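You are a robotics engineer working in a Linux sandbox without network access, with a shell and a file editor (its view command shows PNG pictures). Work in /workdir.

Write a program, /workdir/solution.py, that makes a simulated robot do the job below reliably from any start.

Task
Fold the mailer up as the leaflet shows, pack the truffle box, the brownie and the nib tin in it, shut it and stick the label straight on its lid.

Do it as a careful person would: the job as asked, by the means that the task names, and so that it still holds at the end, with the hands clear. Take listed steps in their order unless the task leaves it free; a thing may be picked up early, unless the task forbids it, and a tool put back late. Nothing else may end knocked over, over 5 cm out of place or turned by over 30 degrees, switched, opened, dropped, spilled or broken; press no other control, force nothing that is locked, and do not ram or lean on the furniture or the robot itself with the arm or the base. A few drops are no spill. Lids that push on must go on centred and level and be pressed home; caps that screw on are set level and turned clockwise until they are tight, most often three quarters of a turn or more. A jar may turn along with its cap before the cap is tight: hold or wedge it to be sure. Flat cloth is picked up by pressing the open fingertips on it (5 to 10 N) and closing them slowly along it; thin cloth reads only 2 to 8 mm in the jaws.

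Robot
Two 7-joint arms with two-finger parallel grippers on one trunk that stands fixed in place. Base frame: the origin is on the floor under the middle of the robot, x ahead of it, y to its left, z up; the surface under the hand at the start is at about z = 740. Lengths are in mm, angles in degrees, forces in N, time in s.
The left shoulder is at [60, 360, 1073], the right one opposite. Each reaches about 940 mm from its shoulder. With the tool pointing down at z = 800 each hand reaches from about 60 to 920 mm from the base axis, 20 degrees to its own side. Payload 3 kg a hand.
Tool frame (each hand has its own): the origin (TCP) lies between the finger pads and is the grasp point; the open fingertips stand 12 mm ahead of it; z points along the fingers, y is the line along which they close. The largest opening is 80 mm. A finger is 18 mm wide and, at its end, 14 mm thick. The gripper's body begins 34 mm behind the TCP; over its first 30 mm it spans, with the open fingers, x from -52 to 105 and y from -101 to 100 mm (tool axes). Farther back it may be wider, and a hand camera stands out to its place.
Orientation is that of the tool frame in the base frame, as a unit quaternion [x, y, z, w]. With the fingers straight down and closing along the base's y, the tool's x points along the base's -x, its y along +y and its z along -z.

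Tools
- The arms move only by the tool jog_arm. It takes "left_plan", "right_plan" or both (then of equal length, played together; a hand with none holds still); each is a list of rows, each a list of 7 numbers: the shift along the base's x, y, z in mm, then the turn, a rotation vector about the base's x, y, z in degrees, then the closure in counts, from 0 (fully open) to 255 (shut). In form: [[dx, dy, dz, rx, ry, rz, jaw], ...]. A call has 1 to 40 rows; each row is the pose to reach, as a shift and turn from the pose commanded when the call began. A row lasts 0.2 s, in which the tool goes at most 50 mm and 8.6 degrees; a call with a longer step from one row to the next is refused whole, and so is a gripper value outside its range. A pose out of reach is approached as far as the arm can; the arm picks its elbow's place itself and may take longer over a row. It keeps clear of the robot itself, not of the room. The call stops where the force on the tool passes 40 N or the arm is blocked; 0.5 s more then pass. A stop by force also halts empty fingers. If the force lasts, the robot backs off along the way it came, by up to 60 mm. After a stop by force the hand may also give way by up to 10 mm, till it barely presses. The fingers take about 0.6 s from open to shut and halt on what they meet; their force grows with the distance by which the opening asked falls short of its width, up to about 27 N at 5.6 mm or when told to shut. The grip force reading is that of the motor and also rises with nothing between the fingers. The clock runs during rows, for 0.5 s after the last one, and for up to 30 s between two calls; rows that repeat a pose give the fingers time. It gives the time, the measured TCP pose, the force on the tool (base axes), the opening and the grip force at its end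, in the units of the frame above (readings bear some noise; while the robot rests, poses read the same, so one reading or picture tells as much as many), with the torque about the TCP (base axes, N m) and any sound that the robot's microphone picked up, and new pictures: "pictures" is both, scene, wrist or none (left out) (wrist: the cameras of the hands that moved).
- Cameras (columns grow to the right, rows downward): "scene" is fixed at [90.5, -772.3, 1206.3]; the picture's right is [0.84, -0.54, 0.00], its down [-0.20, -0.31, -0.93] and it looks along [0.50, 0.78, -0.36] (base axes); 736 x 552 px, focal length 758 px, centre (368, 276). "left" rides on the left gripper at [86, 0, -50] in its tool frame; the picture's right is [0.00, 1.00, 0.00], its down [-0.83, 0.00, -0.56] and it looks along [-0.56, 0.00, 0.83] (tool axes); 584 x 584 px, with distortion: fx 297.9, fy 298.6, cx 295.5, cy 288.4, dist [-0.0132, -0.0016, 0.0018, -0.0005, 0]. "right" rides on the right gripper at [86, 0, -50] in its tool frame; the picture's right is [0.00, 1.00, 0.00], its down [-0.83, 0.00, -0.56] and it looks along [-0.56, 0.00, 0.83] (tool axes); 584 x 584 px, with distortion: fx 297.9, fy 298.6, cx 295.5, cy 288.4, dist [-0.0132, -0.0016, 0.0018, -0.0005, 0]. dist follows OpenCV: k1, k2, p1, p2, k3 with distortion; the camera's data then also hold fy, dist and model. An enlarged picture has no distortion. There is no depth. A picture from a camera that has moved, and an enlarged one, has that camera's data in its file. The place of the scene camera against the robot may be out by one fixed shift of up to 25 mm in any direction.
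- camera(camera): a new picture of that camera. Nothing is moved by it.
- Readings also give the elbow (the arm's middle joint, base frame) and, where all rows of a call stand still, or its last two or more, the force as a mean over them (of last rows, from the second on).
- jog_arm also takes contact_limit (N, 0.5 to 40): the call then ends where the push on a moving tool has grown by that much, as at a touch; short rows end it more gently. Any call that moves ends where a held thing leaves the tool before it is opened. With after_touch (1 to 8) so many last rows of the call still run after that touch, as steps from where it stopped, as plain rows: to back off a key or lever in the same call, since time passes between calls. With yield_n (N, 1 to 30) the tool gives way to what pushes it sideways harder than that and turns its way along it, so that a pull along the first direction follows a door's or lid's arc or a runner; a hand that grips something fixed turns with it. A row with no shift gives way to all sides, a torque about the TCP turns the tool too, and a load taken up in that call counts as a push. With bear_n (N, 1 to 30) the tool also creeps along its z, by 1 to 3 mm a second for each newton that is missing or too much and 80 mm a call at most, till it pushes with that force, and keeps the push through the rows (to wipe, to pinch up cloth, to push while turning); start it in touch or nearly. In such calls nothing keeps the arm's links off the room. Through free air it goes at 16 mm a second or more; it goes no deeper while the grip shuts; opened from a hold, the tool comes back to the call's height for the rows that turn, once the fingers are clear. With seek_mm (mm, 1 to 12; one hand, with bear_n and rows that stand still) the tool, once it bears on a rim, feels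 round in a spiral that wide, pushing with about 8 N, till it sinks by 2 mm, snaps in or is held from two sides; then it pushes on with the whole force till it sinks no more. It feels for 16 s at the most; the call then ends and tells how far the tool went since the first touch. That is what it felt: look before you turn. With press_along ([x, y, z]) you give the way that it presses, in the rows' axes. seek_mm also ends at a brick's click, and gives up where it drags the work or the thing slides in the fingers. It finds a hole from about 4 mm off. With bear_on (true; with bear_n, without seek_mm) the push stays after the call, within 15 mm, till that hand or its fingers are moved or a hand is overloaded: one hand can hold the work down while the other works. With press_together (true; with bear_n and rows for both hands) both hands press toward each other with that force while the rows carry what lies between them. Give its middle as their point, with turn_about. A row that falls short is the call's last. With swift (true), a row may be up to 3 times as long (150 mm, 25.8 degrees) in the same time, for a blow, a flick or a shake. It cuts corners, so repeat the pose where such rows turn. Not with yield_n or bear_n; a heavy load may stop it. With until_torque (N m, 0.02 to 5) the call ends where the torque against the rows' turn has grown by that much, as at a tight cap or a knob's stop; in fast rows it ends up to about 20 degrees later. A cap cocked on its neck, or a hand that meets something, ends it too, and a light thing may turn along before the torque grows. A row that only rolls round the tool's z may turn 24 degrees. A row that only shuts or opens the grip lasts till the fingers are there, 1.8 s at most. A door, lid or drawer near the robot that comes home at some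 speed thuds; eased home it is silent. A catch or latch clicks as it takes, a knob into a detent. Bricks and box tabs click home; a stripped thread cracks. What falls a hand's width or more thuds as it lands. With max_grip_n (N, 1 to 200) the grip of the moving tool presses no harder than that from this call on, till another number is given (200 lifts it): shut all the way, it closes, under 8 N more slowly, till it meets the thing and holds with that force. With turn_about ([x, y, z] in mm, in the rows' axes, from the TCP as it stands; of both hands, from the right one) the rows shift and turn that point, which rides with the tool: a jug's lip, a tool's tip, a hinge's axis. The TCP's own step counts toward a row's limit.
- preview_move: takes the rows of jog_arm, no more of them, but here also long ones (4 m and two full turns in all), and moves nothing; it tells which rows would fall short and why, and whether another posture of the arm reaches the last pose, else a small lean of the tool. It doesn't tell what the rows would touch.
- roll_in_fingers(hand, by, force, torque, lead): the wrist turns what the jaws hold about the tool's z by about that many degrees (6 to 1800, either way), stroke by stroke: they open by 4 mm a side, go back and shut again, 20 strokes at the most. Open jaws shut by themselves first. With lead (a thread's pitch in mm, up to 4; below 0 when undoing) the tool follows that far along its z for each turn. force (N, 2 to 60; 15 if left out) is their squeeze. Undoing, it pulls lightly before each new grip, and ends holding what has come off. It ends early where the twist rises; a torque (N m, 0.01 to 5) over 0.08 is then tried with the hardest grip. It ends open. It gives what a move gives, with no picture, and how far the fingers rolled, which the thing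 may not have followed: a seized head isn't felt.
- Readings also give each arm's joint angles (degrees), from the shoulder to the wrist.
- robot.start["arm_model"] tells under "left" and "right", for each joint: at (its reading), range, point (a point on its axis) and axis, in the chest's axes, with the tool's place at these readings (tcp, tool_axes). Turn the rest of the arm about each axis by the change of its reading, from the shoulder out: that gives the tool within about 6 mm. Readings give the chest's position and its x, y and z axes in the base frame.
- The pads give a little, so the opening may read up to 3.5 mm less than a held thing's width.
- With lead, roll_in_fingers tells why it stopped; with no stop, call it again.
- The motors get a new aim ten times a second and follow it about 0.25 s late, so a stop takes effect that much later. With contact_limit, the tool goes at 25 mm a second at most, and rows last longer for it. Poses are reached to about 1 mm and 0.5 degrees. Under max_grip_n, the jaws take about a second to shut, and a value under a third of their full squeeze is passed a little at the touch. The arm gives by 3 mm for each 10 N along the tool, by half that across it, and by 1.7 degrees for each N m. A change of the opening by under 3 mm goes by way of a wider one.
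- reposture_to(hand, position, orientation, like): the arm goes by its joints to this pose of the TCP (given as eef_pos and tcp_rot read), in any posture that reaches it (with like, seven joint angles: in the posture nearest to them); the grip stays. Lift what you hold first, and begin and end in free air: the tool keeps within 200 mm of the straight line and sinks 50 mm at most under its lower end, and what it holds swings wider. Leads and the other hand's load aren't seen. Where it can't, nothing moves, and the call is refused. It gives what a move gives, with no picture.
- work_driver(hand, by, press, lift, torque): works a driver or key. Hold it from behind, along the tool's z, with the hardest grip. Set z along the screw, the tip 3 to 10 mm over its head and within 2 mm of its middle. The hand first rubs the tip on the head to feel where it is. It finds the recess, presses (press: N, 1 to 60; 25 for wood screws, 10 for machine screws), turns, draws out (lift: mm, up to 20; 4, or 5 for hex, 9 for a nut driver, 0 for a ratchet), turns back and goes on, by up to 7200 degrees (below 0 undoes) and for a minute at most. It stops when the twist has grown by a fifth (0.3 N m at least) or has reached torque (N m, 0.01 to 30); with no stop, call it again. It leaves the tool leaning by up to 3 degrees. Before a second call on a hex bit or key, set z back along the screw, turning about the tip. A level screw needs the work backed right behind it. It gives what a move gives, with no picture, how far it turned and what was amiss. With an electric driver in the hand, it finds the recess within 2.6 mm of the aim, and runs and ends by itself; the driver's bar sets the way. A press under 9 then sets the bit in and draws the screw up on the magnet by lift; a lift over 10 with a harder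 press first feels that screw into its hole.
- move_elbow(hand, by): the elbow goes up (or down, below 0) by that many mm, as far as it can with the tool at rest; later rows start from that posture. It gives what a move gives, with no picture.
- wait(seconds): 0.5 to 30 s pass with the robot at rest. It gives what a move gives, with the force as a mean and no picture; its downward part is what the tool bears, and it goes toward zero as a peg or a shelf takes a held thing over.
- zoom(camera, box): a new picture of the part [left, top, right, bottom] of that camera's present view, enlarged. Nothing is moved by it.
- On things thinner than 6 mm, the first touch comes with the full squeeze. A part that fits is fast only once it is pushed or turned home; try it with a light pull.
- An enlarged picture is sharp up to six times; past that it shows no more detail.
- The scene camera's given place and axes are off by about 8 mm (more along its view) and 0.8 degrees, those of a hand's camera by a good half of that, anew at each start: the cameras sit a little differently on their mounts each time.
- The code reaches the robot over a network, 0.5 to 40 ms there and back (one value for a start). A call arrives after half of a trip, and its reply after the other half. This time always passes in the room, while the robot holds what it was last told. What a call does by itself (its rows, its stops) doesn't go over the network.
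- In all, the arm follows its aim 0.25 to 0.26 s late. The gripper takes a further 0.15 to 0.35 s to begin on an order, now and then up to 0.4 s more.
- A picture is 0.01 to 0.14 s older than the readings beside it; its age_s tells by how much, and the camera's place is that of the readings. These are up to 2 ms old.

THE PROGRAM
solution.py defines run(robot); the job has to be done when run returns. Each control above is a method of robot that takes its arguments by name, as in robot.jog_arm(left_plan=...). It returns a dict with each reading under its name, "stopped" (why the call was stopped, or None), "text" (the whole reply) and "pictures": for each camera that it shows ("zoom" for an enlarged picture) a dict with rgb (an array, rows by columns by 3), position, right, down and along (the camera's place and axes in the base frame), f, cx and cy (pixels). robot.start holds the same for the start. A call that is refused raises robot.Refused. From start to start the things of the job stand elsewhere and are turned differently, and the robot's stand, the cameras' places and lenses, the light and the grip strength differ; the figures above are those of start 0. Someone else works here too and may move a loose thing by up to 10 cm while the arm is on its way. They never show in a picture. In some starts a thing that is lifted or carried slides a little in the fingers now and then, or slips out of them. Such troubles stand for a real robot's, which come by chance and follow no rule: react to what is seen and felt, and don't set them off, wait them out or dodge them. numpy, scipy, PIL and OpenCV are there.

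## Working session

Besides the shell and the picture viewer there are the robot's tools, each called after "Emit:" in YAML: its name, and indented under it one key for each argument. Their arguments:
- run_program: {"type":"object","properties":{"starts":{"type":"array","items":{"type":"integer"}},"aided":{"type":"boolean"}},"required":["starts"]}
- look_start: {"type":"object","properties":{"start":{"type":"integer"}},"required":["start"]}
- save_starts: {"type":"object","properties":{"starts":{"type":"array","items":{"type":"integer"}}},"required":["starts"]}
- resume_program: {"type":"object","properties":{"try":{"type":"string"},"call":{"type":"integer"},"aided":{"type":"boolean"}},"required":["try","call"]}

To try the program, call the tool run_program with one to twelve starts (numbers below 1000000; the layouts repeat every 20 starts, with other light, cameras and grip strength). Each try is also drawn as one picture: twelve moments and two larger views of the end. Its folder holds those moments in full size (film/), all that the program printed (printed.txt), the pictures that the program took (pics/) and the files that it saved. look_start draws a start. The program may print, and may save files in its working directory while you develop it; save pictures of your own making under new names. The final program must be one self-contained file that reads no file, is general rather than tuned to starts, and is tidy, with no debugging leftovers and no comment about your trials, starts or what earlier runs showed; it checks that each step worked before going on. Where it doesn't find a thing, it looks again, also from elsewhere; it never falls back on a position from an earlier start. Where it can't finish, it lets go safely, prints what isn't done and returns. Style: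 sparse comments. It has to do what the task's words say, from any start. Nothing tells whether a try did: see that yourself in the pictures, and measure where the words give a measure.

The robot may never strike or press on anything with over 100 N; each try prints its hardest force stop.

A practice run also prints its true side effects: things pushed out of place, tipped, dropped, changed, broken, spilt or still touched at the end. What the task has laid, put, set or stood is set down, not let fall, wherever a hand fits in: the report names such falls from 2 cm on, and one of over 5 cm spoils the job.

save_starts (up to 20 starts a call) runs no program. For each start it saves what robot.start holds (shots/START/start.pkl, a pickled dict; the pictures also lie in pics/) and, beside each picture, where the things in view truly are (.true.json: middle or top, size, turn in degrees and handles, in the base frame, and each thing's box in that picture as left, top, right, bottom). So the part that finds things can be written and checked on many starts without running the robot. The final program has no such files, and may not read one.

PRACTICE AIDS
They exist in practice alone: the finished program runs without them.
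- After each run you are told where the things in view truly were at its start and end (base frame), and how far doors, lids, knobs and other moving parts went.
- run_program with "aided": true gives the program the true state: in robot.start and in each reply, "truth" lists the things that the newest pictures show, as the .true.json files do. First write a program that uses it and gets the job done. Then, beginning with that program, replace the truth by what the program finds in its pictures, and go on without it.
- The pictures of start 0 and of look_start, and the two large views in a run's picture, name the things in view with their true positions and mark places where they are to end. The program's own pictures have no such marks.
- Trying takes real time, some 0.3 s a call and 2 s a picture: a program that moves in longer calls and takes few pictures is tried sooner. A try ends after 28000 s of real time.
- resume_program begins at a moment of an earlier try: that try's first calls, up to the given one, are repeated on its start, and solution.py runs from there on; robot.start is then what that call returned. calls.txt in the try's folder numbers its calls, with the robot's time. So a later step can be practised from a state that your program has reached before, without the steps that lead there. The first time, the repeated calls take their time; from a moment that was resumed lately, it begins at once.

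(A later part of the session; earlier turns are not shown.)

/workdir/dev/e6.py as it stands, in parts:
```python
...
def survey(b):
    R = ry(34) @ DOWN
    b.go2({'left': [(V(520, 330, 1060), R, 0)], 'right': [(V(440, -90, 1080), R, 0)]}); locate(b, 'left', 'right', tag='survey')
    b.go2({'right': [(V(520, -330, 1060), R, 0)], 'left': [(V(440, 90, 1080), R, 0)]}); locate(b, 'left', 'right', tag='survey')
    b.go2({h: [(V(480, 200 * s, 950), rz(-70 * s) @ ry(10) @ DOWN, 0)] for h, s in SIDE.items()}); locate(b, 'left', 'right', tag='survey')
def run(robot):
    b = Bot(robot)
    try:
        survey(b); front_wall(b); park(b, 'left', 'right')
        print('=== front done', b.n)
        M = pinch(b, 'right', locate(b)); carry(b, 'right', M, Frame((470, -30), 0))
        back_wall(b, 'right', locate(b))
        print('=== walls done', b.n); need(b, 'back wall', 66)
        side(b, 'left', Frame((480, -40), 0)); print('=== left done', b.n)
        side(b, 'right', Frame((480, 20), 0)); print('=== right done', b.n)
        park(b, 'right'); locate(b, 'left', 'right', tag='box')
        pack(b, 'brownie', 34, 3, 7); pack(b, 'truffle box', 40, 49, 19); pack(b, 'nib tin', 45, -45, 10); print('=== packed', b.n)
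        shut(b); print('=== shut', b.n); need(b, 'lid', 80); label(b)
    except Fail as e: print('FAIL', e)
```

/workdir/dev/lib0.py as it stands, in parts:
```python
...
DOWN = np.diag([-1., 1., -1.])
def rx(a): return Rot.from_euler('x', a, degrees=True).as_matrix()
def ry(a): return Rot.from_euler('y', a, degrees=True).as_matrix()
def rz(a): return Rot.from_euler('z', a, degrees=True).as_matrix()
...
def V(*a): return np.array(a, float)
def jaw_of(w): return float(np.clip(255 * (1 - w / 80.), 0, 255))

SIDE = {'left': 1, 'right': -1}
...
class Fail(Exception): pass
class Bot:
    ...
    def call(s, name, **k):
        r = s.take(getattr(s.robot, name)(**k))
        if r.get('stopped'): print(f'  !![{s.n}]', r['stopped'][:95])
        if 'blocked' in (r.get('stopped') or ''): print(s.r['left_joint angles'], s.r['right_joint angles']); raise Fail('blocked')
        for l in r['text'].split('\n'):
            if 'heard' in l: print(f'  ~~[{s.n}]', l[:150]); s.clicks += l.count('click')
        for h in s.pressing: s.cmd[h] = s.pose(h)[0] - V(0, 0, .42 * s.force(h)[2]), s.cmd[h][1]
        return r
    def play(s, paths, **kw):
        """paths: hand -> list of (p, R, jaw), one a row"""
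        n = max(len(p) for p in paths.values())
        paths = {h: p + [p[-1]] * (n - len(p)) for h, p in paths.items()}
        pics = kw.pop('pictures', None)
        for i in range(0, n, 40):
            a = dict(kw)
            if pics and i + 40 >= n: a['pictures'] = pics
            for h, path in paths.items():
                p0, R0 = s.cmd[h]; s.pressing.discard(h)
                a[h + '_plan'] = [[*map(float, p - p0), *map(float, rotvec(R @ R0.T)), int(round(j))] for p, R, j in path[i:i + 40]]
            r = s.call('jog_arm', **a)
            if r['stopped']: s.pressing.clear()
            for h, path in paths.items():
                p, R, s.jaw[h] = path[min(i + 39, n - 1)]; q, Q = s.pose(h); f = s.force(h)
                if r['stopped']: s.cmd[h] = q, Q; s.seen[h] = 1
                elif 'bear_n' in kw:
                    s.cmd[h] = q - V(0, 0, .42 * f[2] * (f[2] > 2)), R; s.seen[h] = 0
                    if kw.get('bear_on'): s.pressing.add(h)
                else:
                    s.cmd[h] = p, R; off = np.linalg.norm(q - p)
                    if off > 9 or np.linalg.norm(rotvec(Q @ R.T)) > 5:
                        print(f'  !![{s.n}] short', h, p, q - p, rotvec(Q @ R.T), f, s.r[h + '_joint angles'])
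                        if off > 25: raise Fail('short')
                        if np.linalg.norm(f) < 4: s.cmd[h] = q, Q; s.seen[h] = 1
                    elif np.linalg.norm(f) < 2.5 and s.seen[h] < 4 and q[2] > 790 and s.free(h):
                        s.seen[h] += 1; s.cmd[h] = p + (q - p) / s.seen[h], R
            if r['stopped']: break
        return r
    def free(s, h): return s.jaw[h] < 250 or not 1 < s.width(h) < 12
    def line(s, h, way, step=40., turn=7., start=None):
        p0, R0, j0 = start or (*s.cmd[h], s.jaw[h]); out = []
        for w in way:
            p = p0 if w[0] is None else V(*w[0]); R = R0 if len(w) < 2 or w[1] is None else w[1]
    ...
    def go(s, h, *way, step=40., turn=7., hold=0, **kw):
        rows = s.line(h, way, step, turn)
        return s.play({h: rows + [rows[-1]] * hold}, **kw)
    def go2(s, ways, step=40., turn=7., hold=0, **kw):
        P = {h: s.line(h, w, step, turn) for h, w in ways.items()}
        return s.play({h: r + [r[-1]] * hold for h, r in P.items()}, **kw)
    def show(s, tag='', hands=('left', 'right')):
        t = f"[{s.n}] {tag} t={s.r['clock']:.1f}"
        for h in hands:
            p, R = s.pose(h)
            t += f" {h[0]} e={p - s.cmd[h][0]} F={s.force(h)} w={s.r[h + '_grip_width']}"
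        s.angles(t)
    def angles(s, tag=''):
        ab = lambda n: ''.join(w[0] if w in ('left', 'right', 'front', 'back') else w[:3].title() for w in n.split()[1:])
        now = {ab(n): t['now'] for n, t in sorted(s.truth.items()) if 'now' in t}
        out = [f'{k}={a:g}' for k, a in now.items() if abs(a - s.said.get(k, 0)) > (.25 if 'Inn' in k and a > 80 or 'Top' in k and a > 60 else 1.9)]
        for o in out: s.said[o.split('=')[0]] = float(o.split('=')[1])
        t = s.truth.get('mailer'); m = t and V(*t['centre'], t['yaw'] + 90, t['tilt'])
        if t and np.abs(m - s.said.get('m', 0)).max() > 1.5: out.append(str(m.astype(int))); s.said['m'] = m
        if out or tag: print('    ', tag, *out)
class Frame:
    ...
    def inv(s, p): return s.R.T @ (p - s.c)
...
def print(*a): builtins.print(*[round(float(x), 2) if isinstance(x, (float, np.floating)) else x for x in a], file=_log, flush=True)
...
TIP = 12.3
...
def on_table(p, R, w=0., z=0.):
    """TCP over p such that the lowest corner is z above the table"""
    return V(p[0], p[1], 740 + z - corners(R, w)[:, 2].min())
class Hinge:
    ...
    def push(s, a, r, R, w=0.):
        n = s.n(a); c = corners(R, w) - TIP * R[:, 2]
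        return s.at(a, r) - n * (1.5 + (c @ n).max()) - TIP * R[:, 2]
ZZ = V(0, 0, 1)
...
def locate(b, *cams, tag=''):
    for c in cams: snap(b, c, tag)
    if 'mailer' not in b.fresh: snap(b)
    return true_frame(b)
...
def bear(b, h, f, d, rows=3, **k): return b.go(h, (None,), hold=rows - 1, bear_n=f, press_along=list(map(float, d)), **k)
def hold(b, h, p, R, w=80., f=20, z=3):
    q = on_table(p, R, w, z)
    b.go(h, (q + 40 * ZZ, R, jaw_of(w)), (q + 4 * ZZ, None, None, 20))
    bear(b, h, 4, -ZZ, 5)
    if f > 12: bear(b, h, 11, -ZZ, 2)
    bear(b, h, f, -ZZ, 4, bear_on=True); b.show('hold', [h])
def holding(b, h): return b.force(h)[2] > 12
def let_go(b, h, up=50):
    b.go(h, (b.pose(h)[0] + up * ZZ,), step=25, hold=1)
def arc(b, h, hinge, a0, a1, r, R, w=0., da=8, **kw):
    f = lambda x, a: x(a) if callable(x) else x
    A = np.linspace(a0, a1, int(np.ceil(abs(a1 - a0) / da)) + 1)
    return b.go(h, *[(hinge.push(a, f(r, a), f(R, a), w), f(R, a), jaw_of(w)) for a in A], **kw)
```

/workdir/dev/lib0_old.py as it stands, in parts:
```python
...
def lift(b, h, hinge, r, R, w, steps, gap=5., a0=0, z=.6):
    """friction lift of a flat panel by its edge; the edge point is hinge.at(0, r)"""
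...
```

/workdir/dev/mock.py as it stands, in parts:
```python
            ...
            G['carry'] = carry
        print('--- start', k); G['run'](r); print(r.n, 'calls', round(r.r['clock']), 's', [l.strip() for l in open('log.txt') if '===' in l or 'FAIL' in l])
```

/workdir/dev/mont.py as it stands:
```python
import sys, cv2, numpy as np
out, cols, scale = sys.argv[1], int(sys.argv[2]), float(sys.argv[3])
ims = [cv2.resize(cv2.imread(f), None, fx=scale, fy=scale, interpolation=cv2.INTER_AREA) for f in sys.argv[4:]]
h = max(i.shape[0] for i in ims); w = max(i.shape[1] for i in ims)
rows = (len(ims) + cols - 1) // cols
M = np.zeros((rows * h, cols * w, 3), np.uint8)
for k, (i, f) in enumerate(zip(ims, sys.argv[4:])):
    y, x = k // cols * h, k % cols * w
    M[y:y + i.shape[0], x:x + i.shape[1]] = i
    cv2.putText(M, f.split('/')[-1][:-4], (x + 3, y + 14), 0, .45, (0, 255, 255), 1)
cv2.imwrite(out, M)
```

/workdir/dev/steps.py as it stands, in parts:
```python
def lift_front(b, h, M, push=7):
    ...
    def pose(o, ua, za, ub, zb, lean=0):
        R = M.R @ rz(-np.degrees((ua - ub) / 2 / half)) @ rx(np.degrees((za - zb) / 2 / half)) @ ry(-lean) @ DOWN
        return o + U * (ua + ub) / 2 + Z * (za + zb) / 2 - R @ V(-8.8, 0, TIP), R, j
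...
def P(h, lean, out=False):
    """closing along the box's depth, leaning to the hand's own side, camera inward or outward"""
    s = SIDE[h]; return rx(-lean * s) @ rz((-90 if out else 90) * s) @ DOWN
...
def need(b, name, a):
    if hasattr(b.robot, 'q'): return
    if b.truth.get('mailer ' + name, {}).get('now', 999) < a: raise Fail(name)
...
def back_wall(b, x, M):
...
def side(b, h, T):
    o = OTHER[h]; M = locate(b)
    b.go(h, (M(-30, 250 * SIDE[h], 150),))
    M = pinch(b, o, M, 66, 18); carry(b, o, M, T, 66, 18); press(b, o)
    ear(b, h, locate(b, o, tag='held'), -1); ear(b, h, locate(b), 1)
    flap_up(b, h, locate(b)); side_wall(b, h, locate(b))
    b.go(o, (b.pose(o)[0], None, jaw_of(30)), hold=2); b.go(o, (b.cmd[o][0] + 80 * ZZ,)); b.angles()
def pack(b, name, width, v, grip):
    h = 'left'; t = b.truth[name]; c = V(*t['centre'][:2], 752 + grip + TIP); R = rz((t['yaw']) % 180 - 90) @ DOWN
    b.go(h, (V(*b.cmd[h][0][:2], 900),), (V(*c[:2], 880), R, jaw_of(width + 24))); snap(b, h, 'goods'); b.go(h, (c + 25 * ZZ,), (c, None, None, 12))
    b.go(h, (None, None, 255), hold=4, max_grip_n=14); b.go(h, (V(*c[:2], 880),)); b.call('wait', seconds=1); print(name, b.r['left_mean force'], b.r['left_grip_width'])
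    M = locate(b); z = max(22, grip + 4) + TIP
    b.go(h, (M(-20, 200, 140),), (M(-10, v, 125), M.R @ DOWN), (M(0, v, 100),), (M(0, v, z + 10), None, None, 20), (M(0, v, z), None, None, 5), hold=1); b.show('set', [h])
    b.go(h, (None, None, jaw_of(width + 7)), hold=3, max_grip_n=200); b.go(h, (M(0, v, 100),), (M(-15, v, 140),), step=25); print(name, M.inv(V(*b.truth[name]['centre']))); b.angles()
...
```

```bash
cd /workdir/dev
python3 - <<'E'
s=open('lib0.py').read()
old=open('lib0_old.py').read()
s=s.replace("hasattr(b.robot, 'q')","b.robot.start.get('mock')")
s=s.replace("""            if r['stopped']: break
        return r
    def free""","""            if r['stopped']: break
            for h in paths:
                if 'bear_n' not in kw and SIDE[h] * s.r[h + '_elbow'][1] > 450:
                    e = s.r[h + '_elbow']; s.call('move_elbow', hand=h, by=120); print('  elbow', h, e, s.r[h + '_elbow'], s.pose(h)[0] - s.cmd[h][0])
        return r
    def free""")
s=s.replace("""w={s.r[h + '_grip_width']}\"""","""w={s.r[h + '_grip_width']} el={s.r[h + '_elbow'][1]:.0f}\"""")
s=s.replace("def arc(",old[old.index('def lift(b'):old.index('def arc(')]+"def arc(")
open('lib0.py','w').write(s)

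s=open('steps.py').read()
s=s.replace("hasattr(b.robot, 'q')","b.robot.start.get('mock')")
s=s.replace("[both(40, 24), both(48, 28)]):","[both(40, 24), both(48, 28)], [both(56, 28), both(64, 28)]):")
s=s.replace("bear_n=push, press_along=list(U))\n        out","bear_n=push if last[1] < 42 else 6, press_along=list(U))\n        out")
a=s.index('def front_wall'); b=s.index('def park')
s=s[:a]+'''def drag(b, M, T):
    turn = (T.yaw - M.yaw + 180) % 360 - 180; n = int(np.ceil(abs(turn) / 68 + 1e-6))
    pairs = [((87, 122), (87, -122)), ((-85, 30), (170, -30)), ((-85, -30), (170, 30)), ((-85, 105), (140, -60)), ((-85, -105), (140, 60)), ((0, 110), (170, -100)), ((0, -110), (170, 100))]
    C = lambda F: F(50, 0, 0)
    def at(t):
        yaw = M.yaw + turn * t; return Frame(C(M) * (1 - t) + C(T) * t - rz(yaw) @ V(50, 0, 0), yaw)
    for i in range(n):
        F = at((i + .5) / n); across = lambda p: (F(*p[0], 0) - F(*p[1], 0))[1] / np.hypot(*np.subtract(*p))
        pair = max(pairs, key=lambda p: abs(across(p)) + .12 * (p is pairs[0]))
        spot = dict(zip(SIDE, pair if across(pair) > 0 else pair[::-1]))
        R = {h: ry(12) @ rx(-14 * s) @ DOWN for h, s in SIDE.items()}
        K = lambda h, t, z: (on_table(at(t)(*spot[h], 0) - TIP * R[h][:, 2], R[h], 0, z), R[h], 255)
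        b.go2({h: [K(h, i / n, 90), (*K(h, i / n, 6), 25)] for h in SIDE})
        b.go2({h: [(None,)] for h in SIDE}, hold=4, bear_n=7, press_along=[0, 0, -1]); b.show('drag')
        d = {h: V(0, 0, b.cmd[h][0][2] - K(h, 0, 0)[0][2]) for h in SIDE}
        m = int(max(np.linalg.norm(K(h, i / n, 0)[0] - K(h, (i + 1) / n, 0)[0]) for h in SIDE) / 12) + 2
        b.play({h: [(K(h, (i + min(k / m, 1)) / n, 0)[0] + d[h], R[h], 255) for k in range(1, m + 2)] for h in SIDE}); b.show('dragged')
        b.go2({h: [K(h, (i + 1) / n, 90)] for h in SIDE}, step=30)
def front_wall(b):
    M = locate(b); h, o = 'right', 'left'
    RH = M.R @ ry(48) @ DOWN
    b.go2({o: [(M(60, 150, 130), M.R @ ry(30) @ DOWN, 0)], h: [(M(-120, -130, 130), M.R @ DOWN, 130)]})
    b.go2({o: [(M(33, 0, 110), RH, 0)], h: [(M(-145, 0, 90), M.R @ DOWN, 130)]})
    M = locate(b, o, h, tag='flat')
    for _ in range(6):
        if not holding(b, o): hold(b, o, M(33, 0, 0), RH, f=24)
        M = locate(b, h, tag='edge')
        if lift_front(b, h, M, 9): break
        b.go(h, (M(-140, 0, 70), M.R @ DOWN))
    else: raise Fail('front')
    M = locate(b, o, tag='lifted'); U, W, Z = M.R.T
    R = M.R @ ry(-28) @ DOWN; F = Hinge(M(-56.5, 0, 1.5), -U, Z)
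    arc(b, h, F, 70, 106, lambda a: np.interp(a, [70, 94], [55, 48]), R, 39); b.show('106', [h])
    arc(b, h, F, 92, 50, 48, R, 39, da=14)
    b.go(h, (M(-135, 0, 38),), (M(-150, 0, 70),), (M(-110, -140, 150), M.R @ DOWN)); b.angles()
'''+s[b:]
a=s.index('def back_wall'); b=s.index('def press')
s=s[:a]+'''def back_wall(b):
    M = locate(b); U, W, Z = M.R.T; h, o = 'right', 'left'
    RL = M.R @ ry(-12) @ DOWN; RW = M.R @ rz(-24) @ P(h, 22)
    let_go(b, o, 60)
    b.go2({h: [(M(-40, -240, 200),), (M(150, -200, 170), RW, 255)], o: [(M(-12, 35, 120), RL)]})
    M = locate(b, o, h, tag='lid'); U, W, Z = M.R.T
    for _ in range(5):
        if not holding(b, o): hold(b, o, M(-12, 35, 0), RL)
        M = locate(b); B = Hinge(M(56.5, -103, 1.5), U, Z)
        ok = lift(b, h, B, 158, RW, 0, [(4, 8), (9, 8), (15, 7), (22, 6), (29, 5), (35, 5)])
        b.go(h, (b.cmd[h][0] + 15 * ZZ * (not ok),), (M(245, -112, 70),), step=15); b.angles()
        if ok and lift(b, h, B, 158, RW, 0, [(12, 5), (22, 5), (34, 4), (46, 4), (58, 4)], a0=6, z=2, gap=7): break
    else: raise Fail('lid')
    Rf = lambda a: M.R @ rz(np.interp(a, [58, 85], [-24, 0])) @ P(h, np.interp(a, [58, 85], [22, 28]))
    rr = lambda a: np.interp(a, [58, 90], [147, 138])
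    M = locate(b); B = Hinge(M(56.5, -110, 1.5), U, Z)
    arc(b, h, B, 64, 116, rr, Rf, da=6, hold=1); b.show('116', [h]); need(b, 'back wall', 90)
    R = Rf(90); arc(b, h, B, 108, 52, 138, R); b.angles()
    b.go(o, (M(-12, 35, 110),), (M(-20, 200, 120), M.R @ P(o, 0, True), jaw_of(76)), step=25)
    M = locate(b, o, tag='lidup'); U, W, Z = M.R.T; B = Hinge(M(56.5, -110, 1.5), U, Z)
    hold(b, o, M(0, 200, 0), M.R @ P(o, 0, True), 76, 24)
    arc(b, h, B, 58, 130, 138, R); b.show('130', [h])
    arc(b, h, B, 138, 162, 138, R); b.show('162', [h])
    arc(b, h, B, 166, 176, 138, R, da=4, hold=2); b.show('176', [h])
    arc(b, h, B, 166, 76, 138, R, da=10); b.angles()
    b.go(h, (B.push(76, 138, R) - 60 * W,), (M(30, -230, 200),)); b.angles()
    R = M.R @ ry(-28) @ DOWN; v = 20
    b.go(h, (M(-120, -150, 150), M.R @ DOWN, jaw_of(39)), (M(-140, v + 20, 80), R))
    M = locate(b, h, tag='front2'); U, W, Z = M.R.T; F = Hinge(M(-56.5, v + 20, 1.5), -U, Z)
    if not holding(b, o): hold(b, o, M(0, 200, 0), M.R @ P(o, 0, True), 76, 24)
    q = on_table(M(-124, v + 20, 0), R, 39, 2)
    b.go(h, (q + 20 * ZZ,), (q, None, None, 12)); bear(b, h, 2.5, U, 10); b.show(f'touch {M.inv(b.pose(h)[0])}', [h])
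    a0 = 22
    for a in (34, 46, 58):
        d = F.at(a, 60) - F.at(a0, 60); p = b.cmd[h][0]
        b.play({h: [(p + d * k, R, jaw_of(39)) for k in (.5, 1, 1)]}, bear_n=2.5, press_along=list(U)); a0 = a; b.show(f'{a} {M.inv(b.pose(h)[0])}', [h])
    r0 = float(np.linalg.norm((b.pose(h)[0] + R @ V(-8.8, 0, TIP) - F.H)[[0, 2]])); print('r', r0); r0 = np.clip(r0, 36, 48)
    Rf = lambda a: M.R @ ry(np.interp(a, [120, 160], [-28, -18])) @ DOWN
    arc(b, h, F, 76, 160, lambda a: np.interp(a, [76, 130], [r0, 46]), Rf, 39, hold=1); b.show('160', [h])
    arc(b, h, F, 150, 70, 46, Rf(160), 39, da=20)
    b.go(h, (M(-120, 0, 70),), (M(-130, -60, 130), M.R @ DOWN)); let_go(b, o, 110); b.angles()
'''+s[b:]
open('steps.py','w').write(s)
s=open('e6.py').read()
a=s.index("        survey(b); front"); b=s.index("        side(b, 'left'")
s=s[:a]+'''        survey(b); drag(b, locate(b), Frame((490, -20), 0)); front_wall(b)
        print('=== front done', b.n)
        back_wall(b)
        print('=== walls done', b.n); need(b, 'back wall', 70); need(b, 'front wall', 60)
'''+s[b:]
open('e6.py','w').write(s)
s=open('mock.py').read()
s=s.replace("s.T = T;","s.T = T; s.start['mock'] = 1;")
s=s.replace("        print('--- start'","""        if 'drag' in G:
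            d0 = G['drag']
            def drag(b, M, T):
                d0(b, M, T); r.T['mailer'].update(centre=list(T.c), yaw=T.yaw - 90)
            G['drag'] = drag
        print('--- start'""")
open('mock.py','w').write(s)
E
cat lib0.py steps.py e6.py > ../solution.py; python3 mock.py 19 8 4 13
```

```text
--- start 19
76 {'r reach': '8 [350.  20. 821.] [ 66.  17. -14. 141. -76.  19. 118.]'}
78 {'r reach': '20 [366.  20. 757.] [ 33.  30.  17. 134. -96.  29. 118.]', 'table': 4}
79 {'table': 4, 'r reach': '20 [366.  20. 757.] [ 33.  30.  17. 134. -96.  29. 118.]'}
80 {'r reach': '18 [372.  20. 768.] [ 42.  27.   8. 134. -92.  24. 118.]'}
81 {'r reach': '15 [380.  20. 778.] [ 50.  26.  -1. 134. -88.  20. 118.]'}
82 {'r reach': '12 [390.  20. 785.] [ 57.  25.  -9. 134. -84.  17. 118.]'}
83 {'r reach': '4 [420.  20. 800.] [ 58.  25. -13. 133. -78.  15. 118.]', 'hands': 8}
84 {'hands': 8}
121 {'hands': 10}
190 {'hands': 10}
318 calls 479 s ['=== front done 35', '=== walls done 86', '=== left done 155', '=== right done 224', '=== packed 254', '=== flaps done 281', '=== shut 297', '=== label down 312']
--- start 8
76 {'r reach': '8 [350.  20. 821.] [ 66.  17. -14. 141. -76.  19. 118.]'}
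78 {'r reach': '20 [366.  20. 757.] [ 33.  30.  17. 134. -96.  29. 118.]', 'table': 4}
79 {'table': 4, 'r reach': '20 [366.  20. 757.] [ 33.  30.  17. 134. -96.  29. 118.]'}
80 {'r reach': '18 [372.  20. 768.] [ 42.  27.   8. 134. -92.  24. 118.]'}
81 {'r reach': '15 [380.  20. 778.] [ 50.  26.  -1. 134. -88.  20. 118.]'}
82 {'r reach': '12 [390.  20. 785.] [ 57.  25.  -9. 134. -84.  17. 118.]'}
83 {'r reach': '4 [420.  20. 800.] [ 58.  25. -13. 133. -78.  15. 118.]', 'hands': 8}
84 {'hands': 8}
121 {'hands': 10}
190 {'hands': 10}
318 calls 480 s ['=== front done 35', '=== walls done 86', '=== left done 155', '=== right done 224', '=== packed 254', '=== flaps done 281', '=== shut 297', '=== label down 312']
--- start 4
80 {'r reach': '8 [350.  20. 821.] [ 66.  17. -14. 141. -76.  19. 118.]'}
82 {'r reach': '20 [366.  20. 757.] [ 33.  30.  17. 134. -96.  29. 118.]', 'table': 4}
83 {'table': 4, 'r reach': '20 [366.  20. 757.] [ 33.  30.  17. 134. -96.  29. 118.]'}
84 {'r reach': '18 [372.  20. 768.] [ 42.  27.   8. 134. -92.  24. 118.]'}
85 {'r reach': '15 [380.  20. 778.] [ 50.  26.  -1. 134. -88.  20. 118.]'}
86 {'r reach': '12 [390.  20. 785.] [ 57.  25.  -9. 134. -84.  17. 118.]'}
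87 {'r reach': '4 [420.  20. 800.] [ 58.  25. -13. 133. -78.  15. 118.]', 'hands': 8}
88 {'hands': 8}
125 {'hands': 10}
194 {'hands': 10}
322 calls 487 s ['=== front done 39', '=== walls done 90', '=== left done 159', '=== right done 228', '=== packed 258', '=== flaps done 285', '=== shut 301', '=== label down 316']
--- start 13
80 {'r reach': '8 [350.  20. 821.] [ 66.  17. -14. 141. -76.  19. 118.]'}
82 {'r reach': '20 [366.  20. 757.] [ 33.  30.  17. 134. -96.  29. 118.]', 'table': 4}
83 {'table': 4, 'r reach': '20 [366.  20. 757.] [ 33.  30.  17. 134. -96.  29. 118.]'}
84 {'r reach': '18 [372.  20. 768.] [ 42.  27.   8. 134. -92.  24. 118.]'}
85 {'r reach': '15 [380.  20. 778.] [ 50.  26.  -1. 134. -88.  20. 118.]'}
86 {'r reach': '12 [390.  20. 785.] [ 57.  25.  -9. 134. -84.  17. 118.]'}
87 {'r reach': '4 [420.  20. 800.] [ 58.  25. -13. 133. -78.  15. 118.]', 'hands': 8}
88 {'hands': 8}
125 {'hands': 10}
194 {'hands': 10}
322 calls 488 s ['=== front done 39', '=== walls done 90', '=== left done 159', '=== right done 228', '=== packed 258', '=== flaps done 285', '=== shut 301', '=== label down 316']
```

```bash
cd /workdir/dev; python3 - <<'E'
s=open('steps.py').read()
s=s.replace("R = M.R @ ry(-28) @ DOWN; v = 20","R = M.R @ ry(-12) @ DOWN; v = 5")
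s=s.replace("Rf = lambda a: M.R @ ry(np.interp(a, [120, 160], [-28, -18])) @ DOWN","Rf = lambda a: R")
s=s.replace("q = on_table(M(-124, v + 20, 0), R, 39, 2)","q = on_table(M(-130, v + 20, 0), R, 39, 2)")
s=s.replace("for a in (34, 46, 58):","for a in (36, 52, 70):").replace("arc(b, h, F, 76, 160, lambda a: np.interp(a, [76, 130], [r0, 46])","arc(b, h, F, 86, 160, lambda a: np.interp(a, [86, 130], [r0, max(r0, 42)])").replace("arc(b, h, F, 150, 70, 46, Rf(160)","arc(b, h, F, 150, 66, 44, Rf(160)")
open('steps.py','w').write(s)
E
cat lib0.py steps.py e6.py > ../solution.py; python3 mock.py 19; sed 's/Frame((490, -20), 0)); front/Frame((385, -50), 0)); front/; s/Frame((480, /Frame((400, /' -i ../solution.py; python3 mock.py 0;  cat lib0.py steps.py e6.py | sed 's/Frame((490, -20), 0)); front/Frame((590, -20), 0)); front/; s/Frame((480, /Frame((560, /' > ../solution.py; python3 mock.py 11; cat lib0.py steps.py e6.py > ../solution.py
```

```text
--- start 19
121 {'hands': 10}
190 {'hands': 10}
318 calls 479 s ['=== front done 35', '=== walls done 86', '=== left done 155', '=== right done 224', '=== packed 254', '=== flaps done 281', '=== shut 297', '=== label down 312']
--- start 0
14 {'r reach': '72 [ 265. -180.  873.] [ 38. -25.   5. 173.   5.  25.  38.]'}
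35 {'r reach': '65 [ 275. -190.  890.] [ 35. -29.   5. 173.   4.  30.  36.]'}
37 {'r reach': '26 [ 328. -265.  928.] [ 18. -35.   2. 173.   2.  39.  18.]'}
76 {'r reach': '28 [ 257. -130.  863.] [ 47. -15.   2. 173. -10.  17.  59.]'}
121 {'hands': 10}
190 {'hands': 10}
318 calls 484 s ['=== front done 35', '=== walls done 86', '=== left done 155', '=== right done 224', '=== packed 254', '=== flaps done 281', '=== shut 297', '=== label down 312']
--- start 11
15 {'l reach': '29 [623. -20. 850.] [ 20.  76.  20.  31.   4. 115.  34.]'}
18 {'l reach': '36 [623. -20. 762.] [ 20.  80.  20.  36.   2. 107.  31.]'}
19 {'l reach': '36 [623. -20. 762.] [ 20.  80.  20.  36.   2. 107.  31.]'}
20 {'l reach': '36 [623. -20. 762.] [ 20.  80.  20.  36.   2. 107.  31.]'}
21 {'l reach': '36 [623. -20. 762.] [ 20.  80.  20.  36.   2. 107.  31.]'}
36 {'l reach': '30 [623. -20. 832.] [ 20.  77.  19.  32.   4. 114.  33.]'}
121 {'hands': 10}
190 {'hands': 10}
318 calls 481 s ['=== front done 35', '=== walls done 86', '=== left done 155', '=== right done 224', '=== packed 254', '=== flaps done 281', '=== shut 297', '=== label down 312']
```

Emit:
run_program:
  starts: [19,13]
  aided: true

```text
start 19: the program ran to its end; ended at 146 s after 95 calls; force stops 1, the hardest at 40 N; side effects: none; picture: runs/036_start19/film.png
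truly, at the start (base frame, mm): mailer middle [503.0, 12.0, 741.0], turned -96.0 degrees; truffle box middle [825.0, 437.0, 770.0], turned -135.0 degrees; mailer inside top [507.0, 11.0, 743.0], turned -96.0 degrees; brownie middle [765.0, 377.0, 761.0], turned -132.0 degrees; nib tin middle [706.0, 319.0, 763.0], turned -45.0 degrees; label middle [711.0, -360.0, 815.0], turned -76.0 degrees; mailer right outer wall middle [489.0, -116.0, 741.0], turned to -0.0 degrees (shut 90.0, open 0.0); mailer right wall top middle [485.0, -150.0, 741.0], turned to 0.0 degrees (shut 90.0, open 0.0); mailer right front ear middle [405.0, -98.0, 741.0], turned to -0.0 degrees (shut 90.0, open 0.0); mailer right back ear middle [575.0, -117.0, 741.0], turned to 0.0 degrees (shut 90.0, open 0.0); mailer right inner wall middle [481.0, -183.0, 741.0], turned to 0.0 degrees (shut 90.0, open 0.0); mailer front wall middle [417.0, 21.0, 741.0], turned to 0.0 degrees (shut 90.0, open 0.0); mailer back wall middle [590.0, 2.0, 741.0], turned to -0.0 degrees (shut 90.0, open 0.0); mailer left inner wall middle [524.0, 207.0, 741.0], turned to 0.0 degrees (shut 90.0, open 0.0); mailer left wall top middle [521.0, 174.0, 741.0], turned to 0.0 degrees (shut 90.0, open 0.0); mailer right lid wing middle [663.0, -116.0, 741.0], turned to 0.0 degrees (shut 90.0, open 0.0)
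truly, at the end (base frame, mm): mailer middle [496.0, -6.0, 742.0], turned -92.0 degrees; truffle box middle [825.0, 437.0, 770.0], turned -135.0 degrees; mailer inside top [500.0, -6.0, 743.0], turned -92.0 degrees; brownie middle [765.0, 377.0, 761.0], turned -132.0 degrees; nib tin middle [706.0, 319.0, 763.0], turned -45.0 degrees; label middle [711.0, -360.0, 815.0], turned -76.0 degrees; mailer left inner wall middle [505.0, 190.0, 742.0], turned to 0.3 degrees (shut 90.0, open 0.0); mailer left wall top middle [503.0, 157.0, 742.0], turned to -0.3 degrees (shut 90.0, open 0.0); mailer front wall middle [432.0, -3.0, 771.0], turned to 73.7 degrees (shut 90.0, open 0.0); mailer left front ear middle [436.0, 116.0, 769.0], turned to -1.3 degrees (shut 90.0, open 0.0); mailer right front ear middle [426.0, -123.0, 769.0], turned to -1.4 degrees (shut 90.0, open 0.0); mailer left outer wall middle [502.0, 123.0, 742.0], turned to 0.0 degrees (shut 90.0, open 0.0); mailer left back ear middle [575.0, 111.0, 765.0], turned to -0.8 degrees (shut 90.0, open 0.0); mailer left lid wing middle [620.0, 98.0, 840.0], turned to 7.5 degrees (shut 90.0, open 0.0); mailer right outer wall middle [491.0, -135.0, 742.0], turned to 0.0 degrees (shut 90.0, open 0.0); mailer right wall top middle [490.0, -169.0, 742.0], turned to 0.1 degrees (shut 90.0, open 0.0)
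truly, parts that move: mailer right outer wall turns from 90 (shut) to 0 (open) degrees: -0 at the start, -0 to 0.4 on the way, 0 at the end; mailer right wall top turns from 90 (shut) to 0 (open) degrees: 0 at the start, 0 to 0.2 on the way, 0.1 at the end; mailer right front ear turns from 90 (shut) to 0 (open) degrees: -0 at the start, -11.6 to -0 on the way, -1.4 at the end; mailer right back ear turns from 90 (shut) to 0 (open) degrees: 0 at the start, -2.1 to 0.3 on the way, -1.4 at the end; mailer right inner wall turns from 90 (shut) to 0 (open) degrees: 0 at the start, 0 to 0.2 on the way, 0.1 at the end; mailer front wall turns from 90 (shut) to 0 (open) degrees: 0 at the start, 0 to 144.1 on the way, 73.7 at the end; mailer back wall turns from 90 (shut) to 0 (open) degrees: -0 at the start, -0 to 102.7 on the way, 55.9 at the end; mailer left inner wall turns from 90 (shut) to 0 (open) degrees: 0 at the start, 0 to 0.6 on the way, 0.3 at the end

start 13: the program ran to its end; ended at 34 s after 22 calls; force stops 2, the hardest at 40 N; side effects: none; picture: runs/036_start13/film.png
truly, at the start (base frame, mm): mailer middle [512.0, 5.0, 741.0], turned 143.0 degrees; truffle box middle [579.0, 247.0, 770.0], turned 79.0 degrees; mailer inside top [510.0, 2.0, 743.0], turned 143.0 degrees; brownie middle [594.0, 330.0, 761.0], turned 82.0 degrees; nib tin middle [609.0, 411.0, 763.0], turned 169.0 degrees; label middle [525.0, -390.0, 815.0], turned -75.0 degrees; mailer left back ear middle [557.0, -135.0, 741.0], turned to 0.0 degrees (shut 90.0, open 0.0); mailer left lid wing middle [497.0, -199.0, 741.0], turned to 0.0 degrees (shut 90.0, open 0.0); mailer back wall middle [460.0, -64.0, 741.0], turned to -0.0 degrees (shut 90.0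, open 0.0); mailer left outer wall middle [616.0, -72.0, 741.0], turned to -0.0 degrees (shut 90.0, open 0.0); mailer left wall top middle [643.0, -92.0, 741.0], turned to 0.0 degrees (shut 90.0, open 0.0); mailer lid middle [409.0, -133.0, 741.0], turned to -0.0 degrees (shut 90.0, open 0.0); small beech board middle [594.0, 330.0, 746.0], turned 169.0 degrees; mailer left inner wall middle [669.0, -112.0, 741.0], turned to 0.0 degrees (shut 90.0, open 0.0); mailer left front ear middle [659.0, 3.0, 741.0], turned to -0.0 degrees (shut 90.0, open 0.0); mailer right front ear middle [467.0, 146.0, 741.0], turned to -0.0 degrees (shut 90.0, open 0.0)
truly, at the end (base frame, mm): mailer middle [508.0, 7.0, 742.0], turned -133.0 degrees; truffle box middle [565.0, 258.0, 770.0], turned 76.0 degrees; mailer inside top [511.0, 5.0, 743.0], turned -133.0 degrees; brownie middle [585.0, 340.0, 761.0], turned 78.0 degrees; nib tin middle [606.0, 420.0, 763.0], turned 165.0 degrees; label middle [525.0, -390.0, 815.0], turned -75.0 degrees; mailer back wall middle [572.0, -52.0, 742.0], turned to -0.0 degrees (shut 90.0, open 0.0); mailer left outer wall middle [595.0, 102.0, 742.0], turned to 0.1 degrees (shut 90.0, open 0.0); mailer right back ear middle [490.0, -139.0, 742.0], turned to 0.5 degrees (shut 90.0, open 0.0); mailer left front ear middle [526.0, 154.0, 742.0], turned to 0.1 degrees (shut 90.0, open 0.0); mailer front wall middle [444.0, 66.0, 742.0], turned to 0.0 degrees (shut 90.0, open 0.0); mailer left wall top middle [618.0, 127.0, 742.0], turned to -0.0 degrees (shut 90.0, open 0.0); mailer lid middle [635.0, -109.0, 742.0], turned to 0.0 degrees (shut 90.0, open 0.0); mailer left back ear middle [652.0, 38.0, 742.0], turned to 0.4 degrees (shut 90.0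, open 0.0); mailer right lid wing middle [562.0, -190.0, 742.0], turned to 0.6 degrees (shut 90.0, open 0.0); mailer right outer wall middle [421.0, -88.0, 742.0], turned to 0.1 degrees (shut 90.0, open 0.0)
truly, parts that move: mailer left back ear turns from 90 (shut) to 0 (open) degrees: 0 at the start, 0 to 0.4 on the way, 0.4 at the end; mailer left lid wing turns from 90 (shut) to 0 (open) degrees: 0 at the start, 0 to 0.6 on the way, 0.6 at the end; mailer back wall turns from 90 (shut) to 0 (open) degrees: -0 at the start, -0 to -0 on the way, -0 at the end; mailer left outer wall turns from 90 (shut) to 0 (open) degrees: -0 at the start, -0 to 0.1 on the way, 0.1 at the end; mailer left wall top turns from 90 (shut) to 0 (open) degrees: 0 at the start, 0 to 0 on the way, -0 at the end; mailer lid turns from 90 (shut) to 0 (open) degrees: -0 at the start, -0 to -0 on the way, 0 at the end; mailer left inner wall turns from 90 (shut) to 0 (open) degrees: 0 at the start, 0 to 0 on the way, -0 at the end; mailer left front ear turns from 90 (shut) to 0 (open) degrees: -0 at the start, -0 to 0.1 on the way, 0.1 at the end
```

```bash
cd /workdir; for k in 19 13; do echo == $k; cut -c1-200 runs/036_start$k/log.txt; done
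```

```text
== 19
     [11] drag t=12.8 l e=[0.  0.  2.6] F=[-3.   0.7  6.1] w=0.1 el=294 r e=[0.  0.  2.9] F=[-2.5 -0.5  6.9] w=0.0 el=-267 [503  12 742  -6   0]
     [12] dragged t=14.4 l e=[3.2 1.3 2.2] F=[2.1 2.2 7. ] w=0.1 el=283 r e=[-0.6  0.8  2.9] F=[-0.2  2.   5.8] w=0.0 el=-277 [494 -15 742  -2   0]
     [21] hold t=24.1 l e=[ 0.   0.  10.3] F=[-6.6  4.4 24.5] w=79.9 el=214
lift True [[-8.6, -0.4, 4.7], [-7.1, -2.7, 15.7], [-6.4, -1.7, 27.9], [-3.0, -1.1, 42.5], [-2.7, -3.5, 54.4]]
      fWal=54.4 [499 -17 742  -2   0]
     [34] 106 t=37.7 r e=[-1.8  0.7  1.2] F=[-3.8 -0.3 -0.6] w=39.3 el=-130 fWal=104
  !![36] stopped in row 4 (left hand): the force on the tool passed its limit at 40 N (the readings are 
      fWal=50.5
=== front done 36
  elbow right [260.1, -541.4, 1256.1] [259.2, -527.7, 1270.8] [-0.1  1.2  0.6]
     [46] hold t=59.2 l e=[0.  0.  8.4] F=[-3.6  4.6 20. ] w=80.0 el=192
  elbow right [366.4, -471.2, 1100.0] [370.7, -422.1, 1159.4] [-0.9  1.5 -0.1]
lift True [(4, 6.2, 1.0), (9, 5.4, 1.2), (15, 6.2, 0.1), (22, 6.3, 0.8), (29, 4.9, -0.1), (35, 4.1, 0.4)]
      bWal=26 Lid=13.7 rLidWin=9.5 [498 -19 741  -3   0]
  elbow right [359.1, -457.8, 1153.5] [358.3, -438.0, 1178.6] [-0.2  0.4  0.2]
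      bWal=5 Lid=-2 rLidWin=0.5
  elbow right [367.0, -451.0, 1130.1] [370.3, -428.4, 1155.6] [-0.8  0.8 -0.7]
lift True [(12, 3.3, 0.7), (22, 5.3, -0.2), (34, 4.7, -0.5), (46, 3.7, -1.0), (58, 3.7, -0.6)]
      bWal=47.6 Lid=13.4 rLidWin=8.4
     [72] 116 t=102.7 r e=[ 0.9 -1.3 -0.8] F=[ 1.2 -2.2 -0.4] w=0.0 el=-410 bWal=102.7 Lid=6.6 rLidWin=52.3
      bWal=52.3 Lid=3.3 rLidWin=35.8
     [79] hold t=114.7 l e=[ 0.  0. 11.] F=[-8.4  4.4 26.2] w=76.0 el=313 bWal=45 Lid=0.9 rLidWin=26.9 [487  -6 742  -4   0]
     [80] 130 t=117.2 r e=[ 0.4 -0.1 -0.1] F=[ 1.6 -0.8  0.4] w=0.0 el=-412 rLidWin=41.4 [486  -6 747  -5   3]
     [81] 162 t=118.5 r e=[ 0.4 -1.1  1.1] F=[ 1.7 -1.1  1.2] w=0.0 el=-420 lbEar=-2.8 rbEar=-2.1 rLidWin=59.7 [485  -6 742  -5   0]
     [82] 176 t=120.3 r e=[-0.6 -1.2  0.3] F=[-0.4 -0.9  4. ] w=0.0 el=-419 rLidWin=57.8
      bWal=56.3 lbEar=-0.8 rLidWin=27.7 [491  -6 742  -4   0]
      lLidWin=7.5 rLidWin=23.2
     [88] touch [-122.3   23.6   14.5] t=133.2 r e=[0. 0. 0.] F=[-0.1 -0.1  0.2] w=38.8 el=-83 fWal=38.2
     [89] 36 [-112.9   24.4   27.4] t=134.3 r e=[0. 0. 0.] F=[-0.3  1.  -0.5] w=38.8 el=-88
     [90] 52 [-102.8   24.    38.8] t=135.4 r e=[0. 0. 0.] F=[0.1 0.1 0.6] w=38.8 el=-92 fWal=51.7
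     [91] 70 [-91.1  24.   48.4] t=136.5 r e=[0. 0. 0.] F=[-1.1  0.9 -0.3] w=38.7 el=-95 fWal=65.1
r 43.55
  !![92] short right [473.7  20.3 771. ] [-3.2  1.  10.2] [ 0.3 -0.5  0.7] [-14.3  -4.7  25.5] [91.0, 42.6, -40.7, 125.3, 49.4, 20.3, 16.7]
     [92] 160 t=139.9 r e=[-3.2  1.  10.2] F=[-14.3  -4.7  25.5] w=38.4 el=-100 fWal=144.1 lfEar=-11.4 rfEar=-11.6 [498  -6 741  -2   0]
      fWal=73.7 lfEar=-1.3 rfEar=-1.4 [496  -6 742  -2   0]
=== walls done 95
FAIL back wall
== 13
     [11] drag t=12.9 l e=[0.  0.  3.2] F=[-2.7  1.8  7.6] w=0.2 el=282 r e=[0.  0.  2.6] F=[-1.8 -0.5  6.2] w=0.0 el=-284 [512   5 741 233   0]
     [12] dragged t=16.7 l e=[0.3 1.3 2.9] F=[2.4 3.  7.3] w=0.2 el=279 r e=[ 1.3 -0.8  2.2] F=[ 0.1 -3.2  6.7] w=0.0 el=-270 [508  15 742 -85   0]
     [15] drag t=21.9 l e=[0. 0. 3.] F=[-2.5  0.2  7.1] w=0.2 el=278 r e=[0.  0.  2.6] F=[-0.9 -0.2  6.3] w=0.0 el=-292
     [16] dragged t=26.3 l e=[1.4 1.6 3.1] F=[3.5 1.3 5.8] w=0.2 el=291 r e=[ 0.7 -1.   2.3] F=[-0.8 -4.7  6.4] w=0.0 el=-266 [508   7 742 -43   0]
  !![18] stopped in row 5 (left hand): the force on the tool passed its limit at 40 N (the readings are 
  !![19] stopped in row 2 (left hand): the force on the tool passed its limit at 40 N (the readings are 
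  !![22] short left [532.1 -15.5 761.8] [ 7.9 78.2 78.4] [-17.5 -22.1  20.8] [-5.5  9.4  5.1] [-31.4, 83.1, 82.8, 101.9, -68.1, 93.5, 46.0]
FAIL short
```

```bash
cd /workdir; ls runs/036_start19 | head -40 | tr '\n' ' '; ls runs/036_start19/film; python3 dev/mont.py /tmp/m.png 3 0.85 runs/036_start19/film/0[6-9]*.png runs/036_start19/film/1*.png runs/036_start13/film/0[7-9]*.png
```

```text
calls.txt film film.png log.txt pics printed.txt solution.py v002_left_survey.pkl v003_right_survey.pkl v005_left_survey.pkl v006_right_survey.pkl v008_left_survey.pkl v009_right_survey.pkl v016_left_flat.pkl v017_right_flat.pkl v022_right_edge.pkl v033_left_lifted.pkl v041_left_lid.pkl v042_right_lid.pkl v075_left_lidup.pkl v086_right_front2.pkl 00_0s.png
01_13s.png
02_24s.png
03_36s.png
04_51s.png
05_62s.png
06_75s.png
07_86s.png
08_103s.png
09_117s.png
10_133s.png
11_146s.png
```

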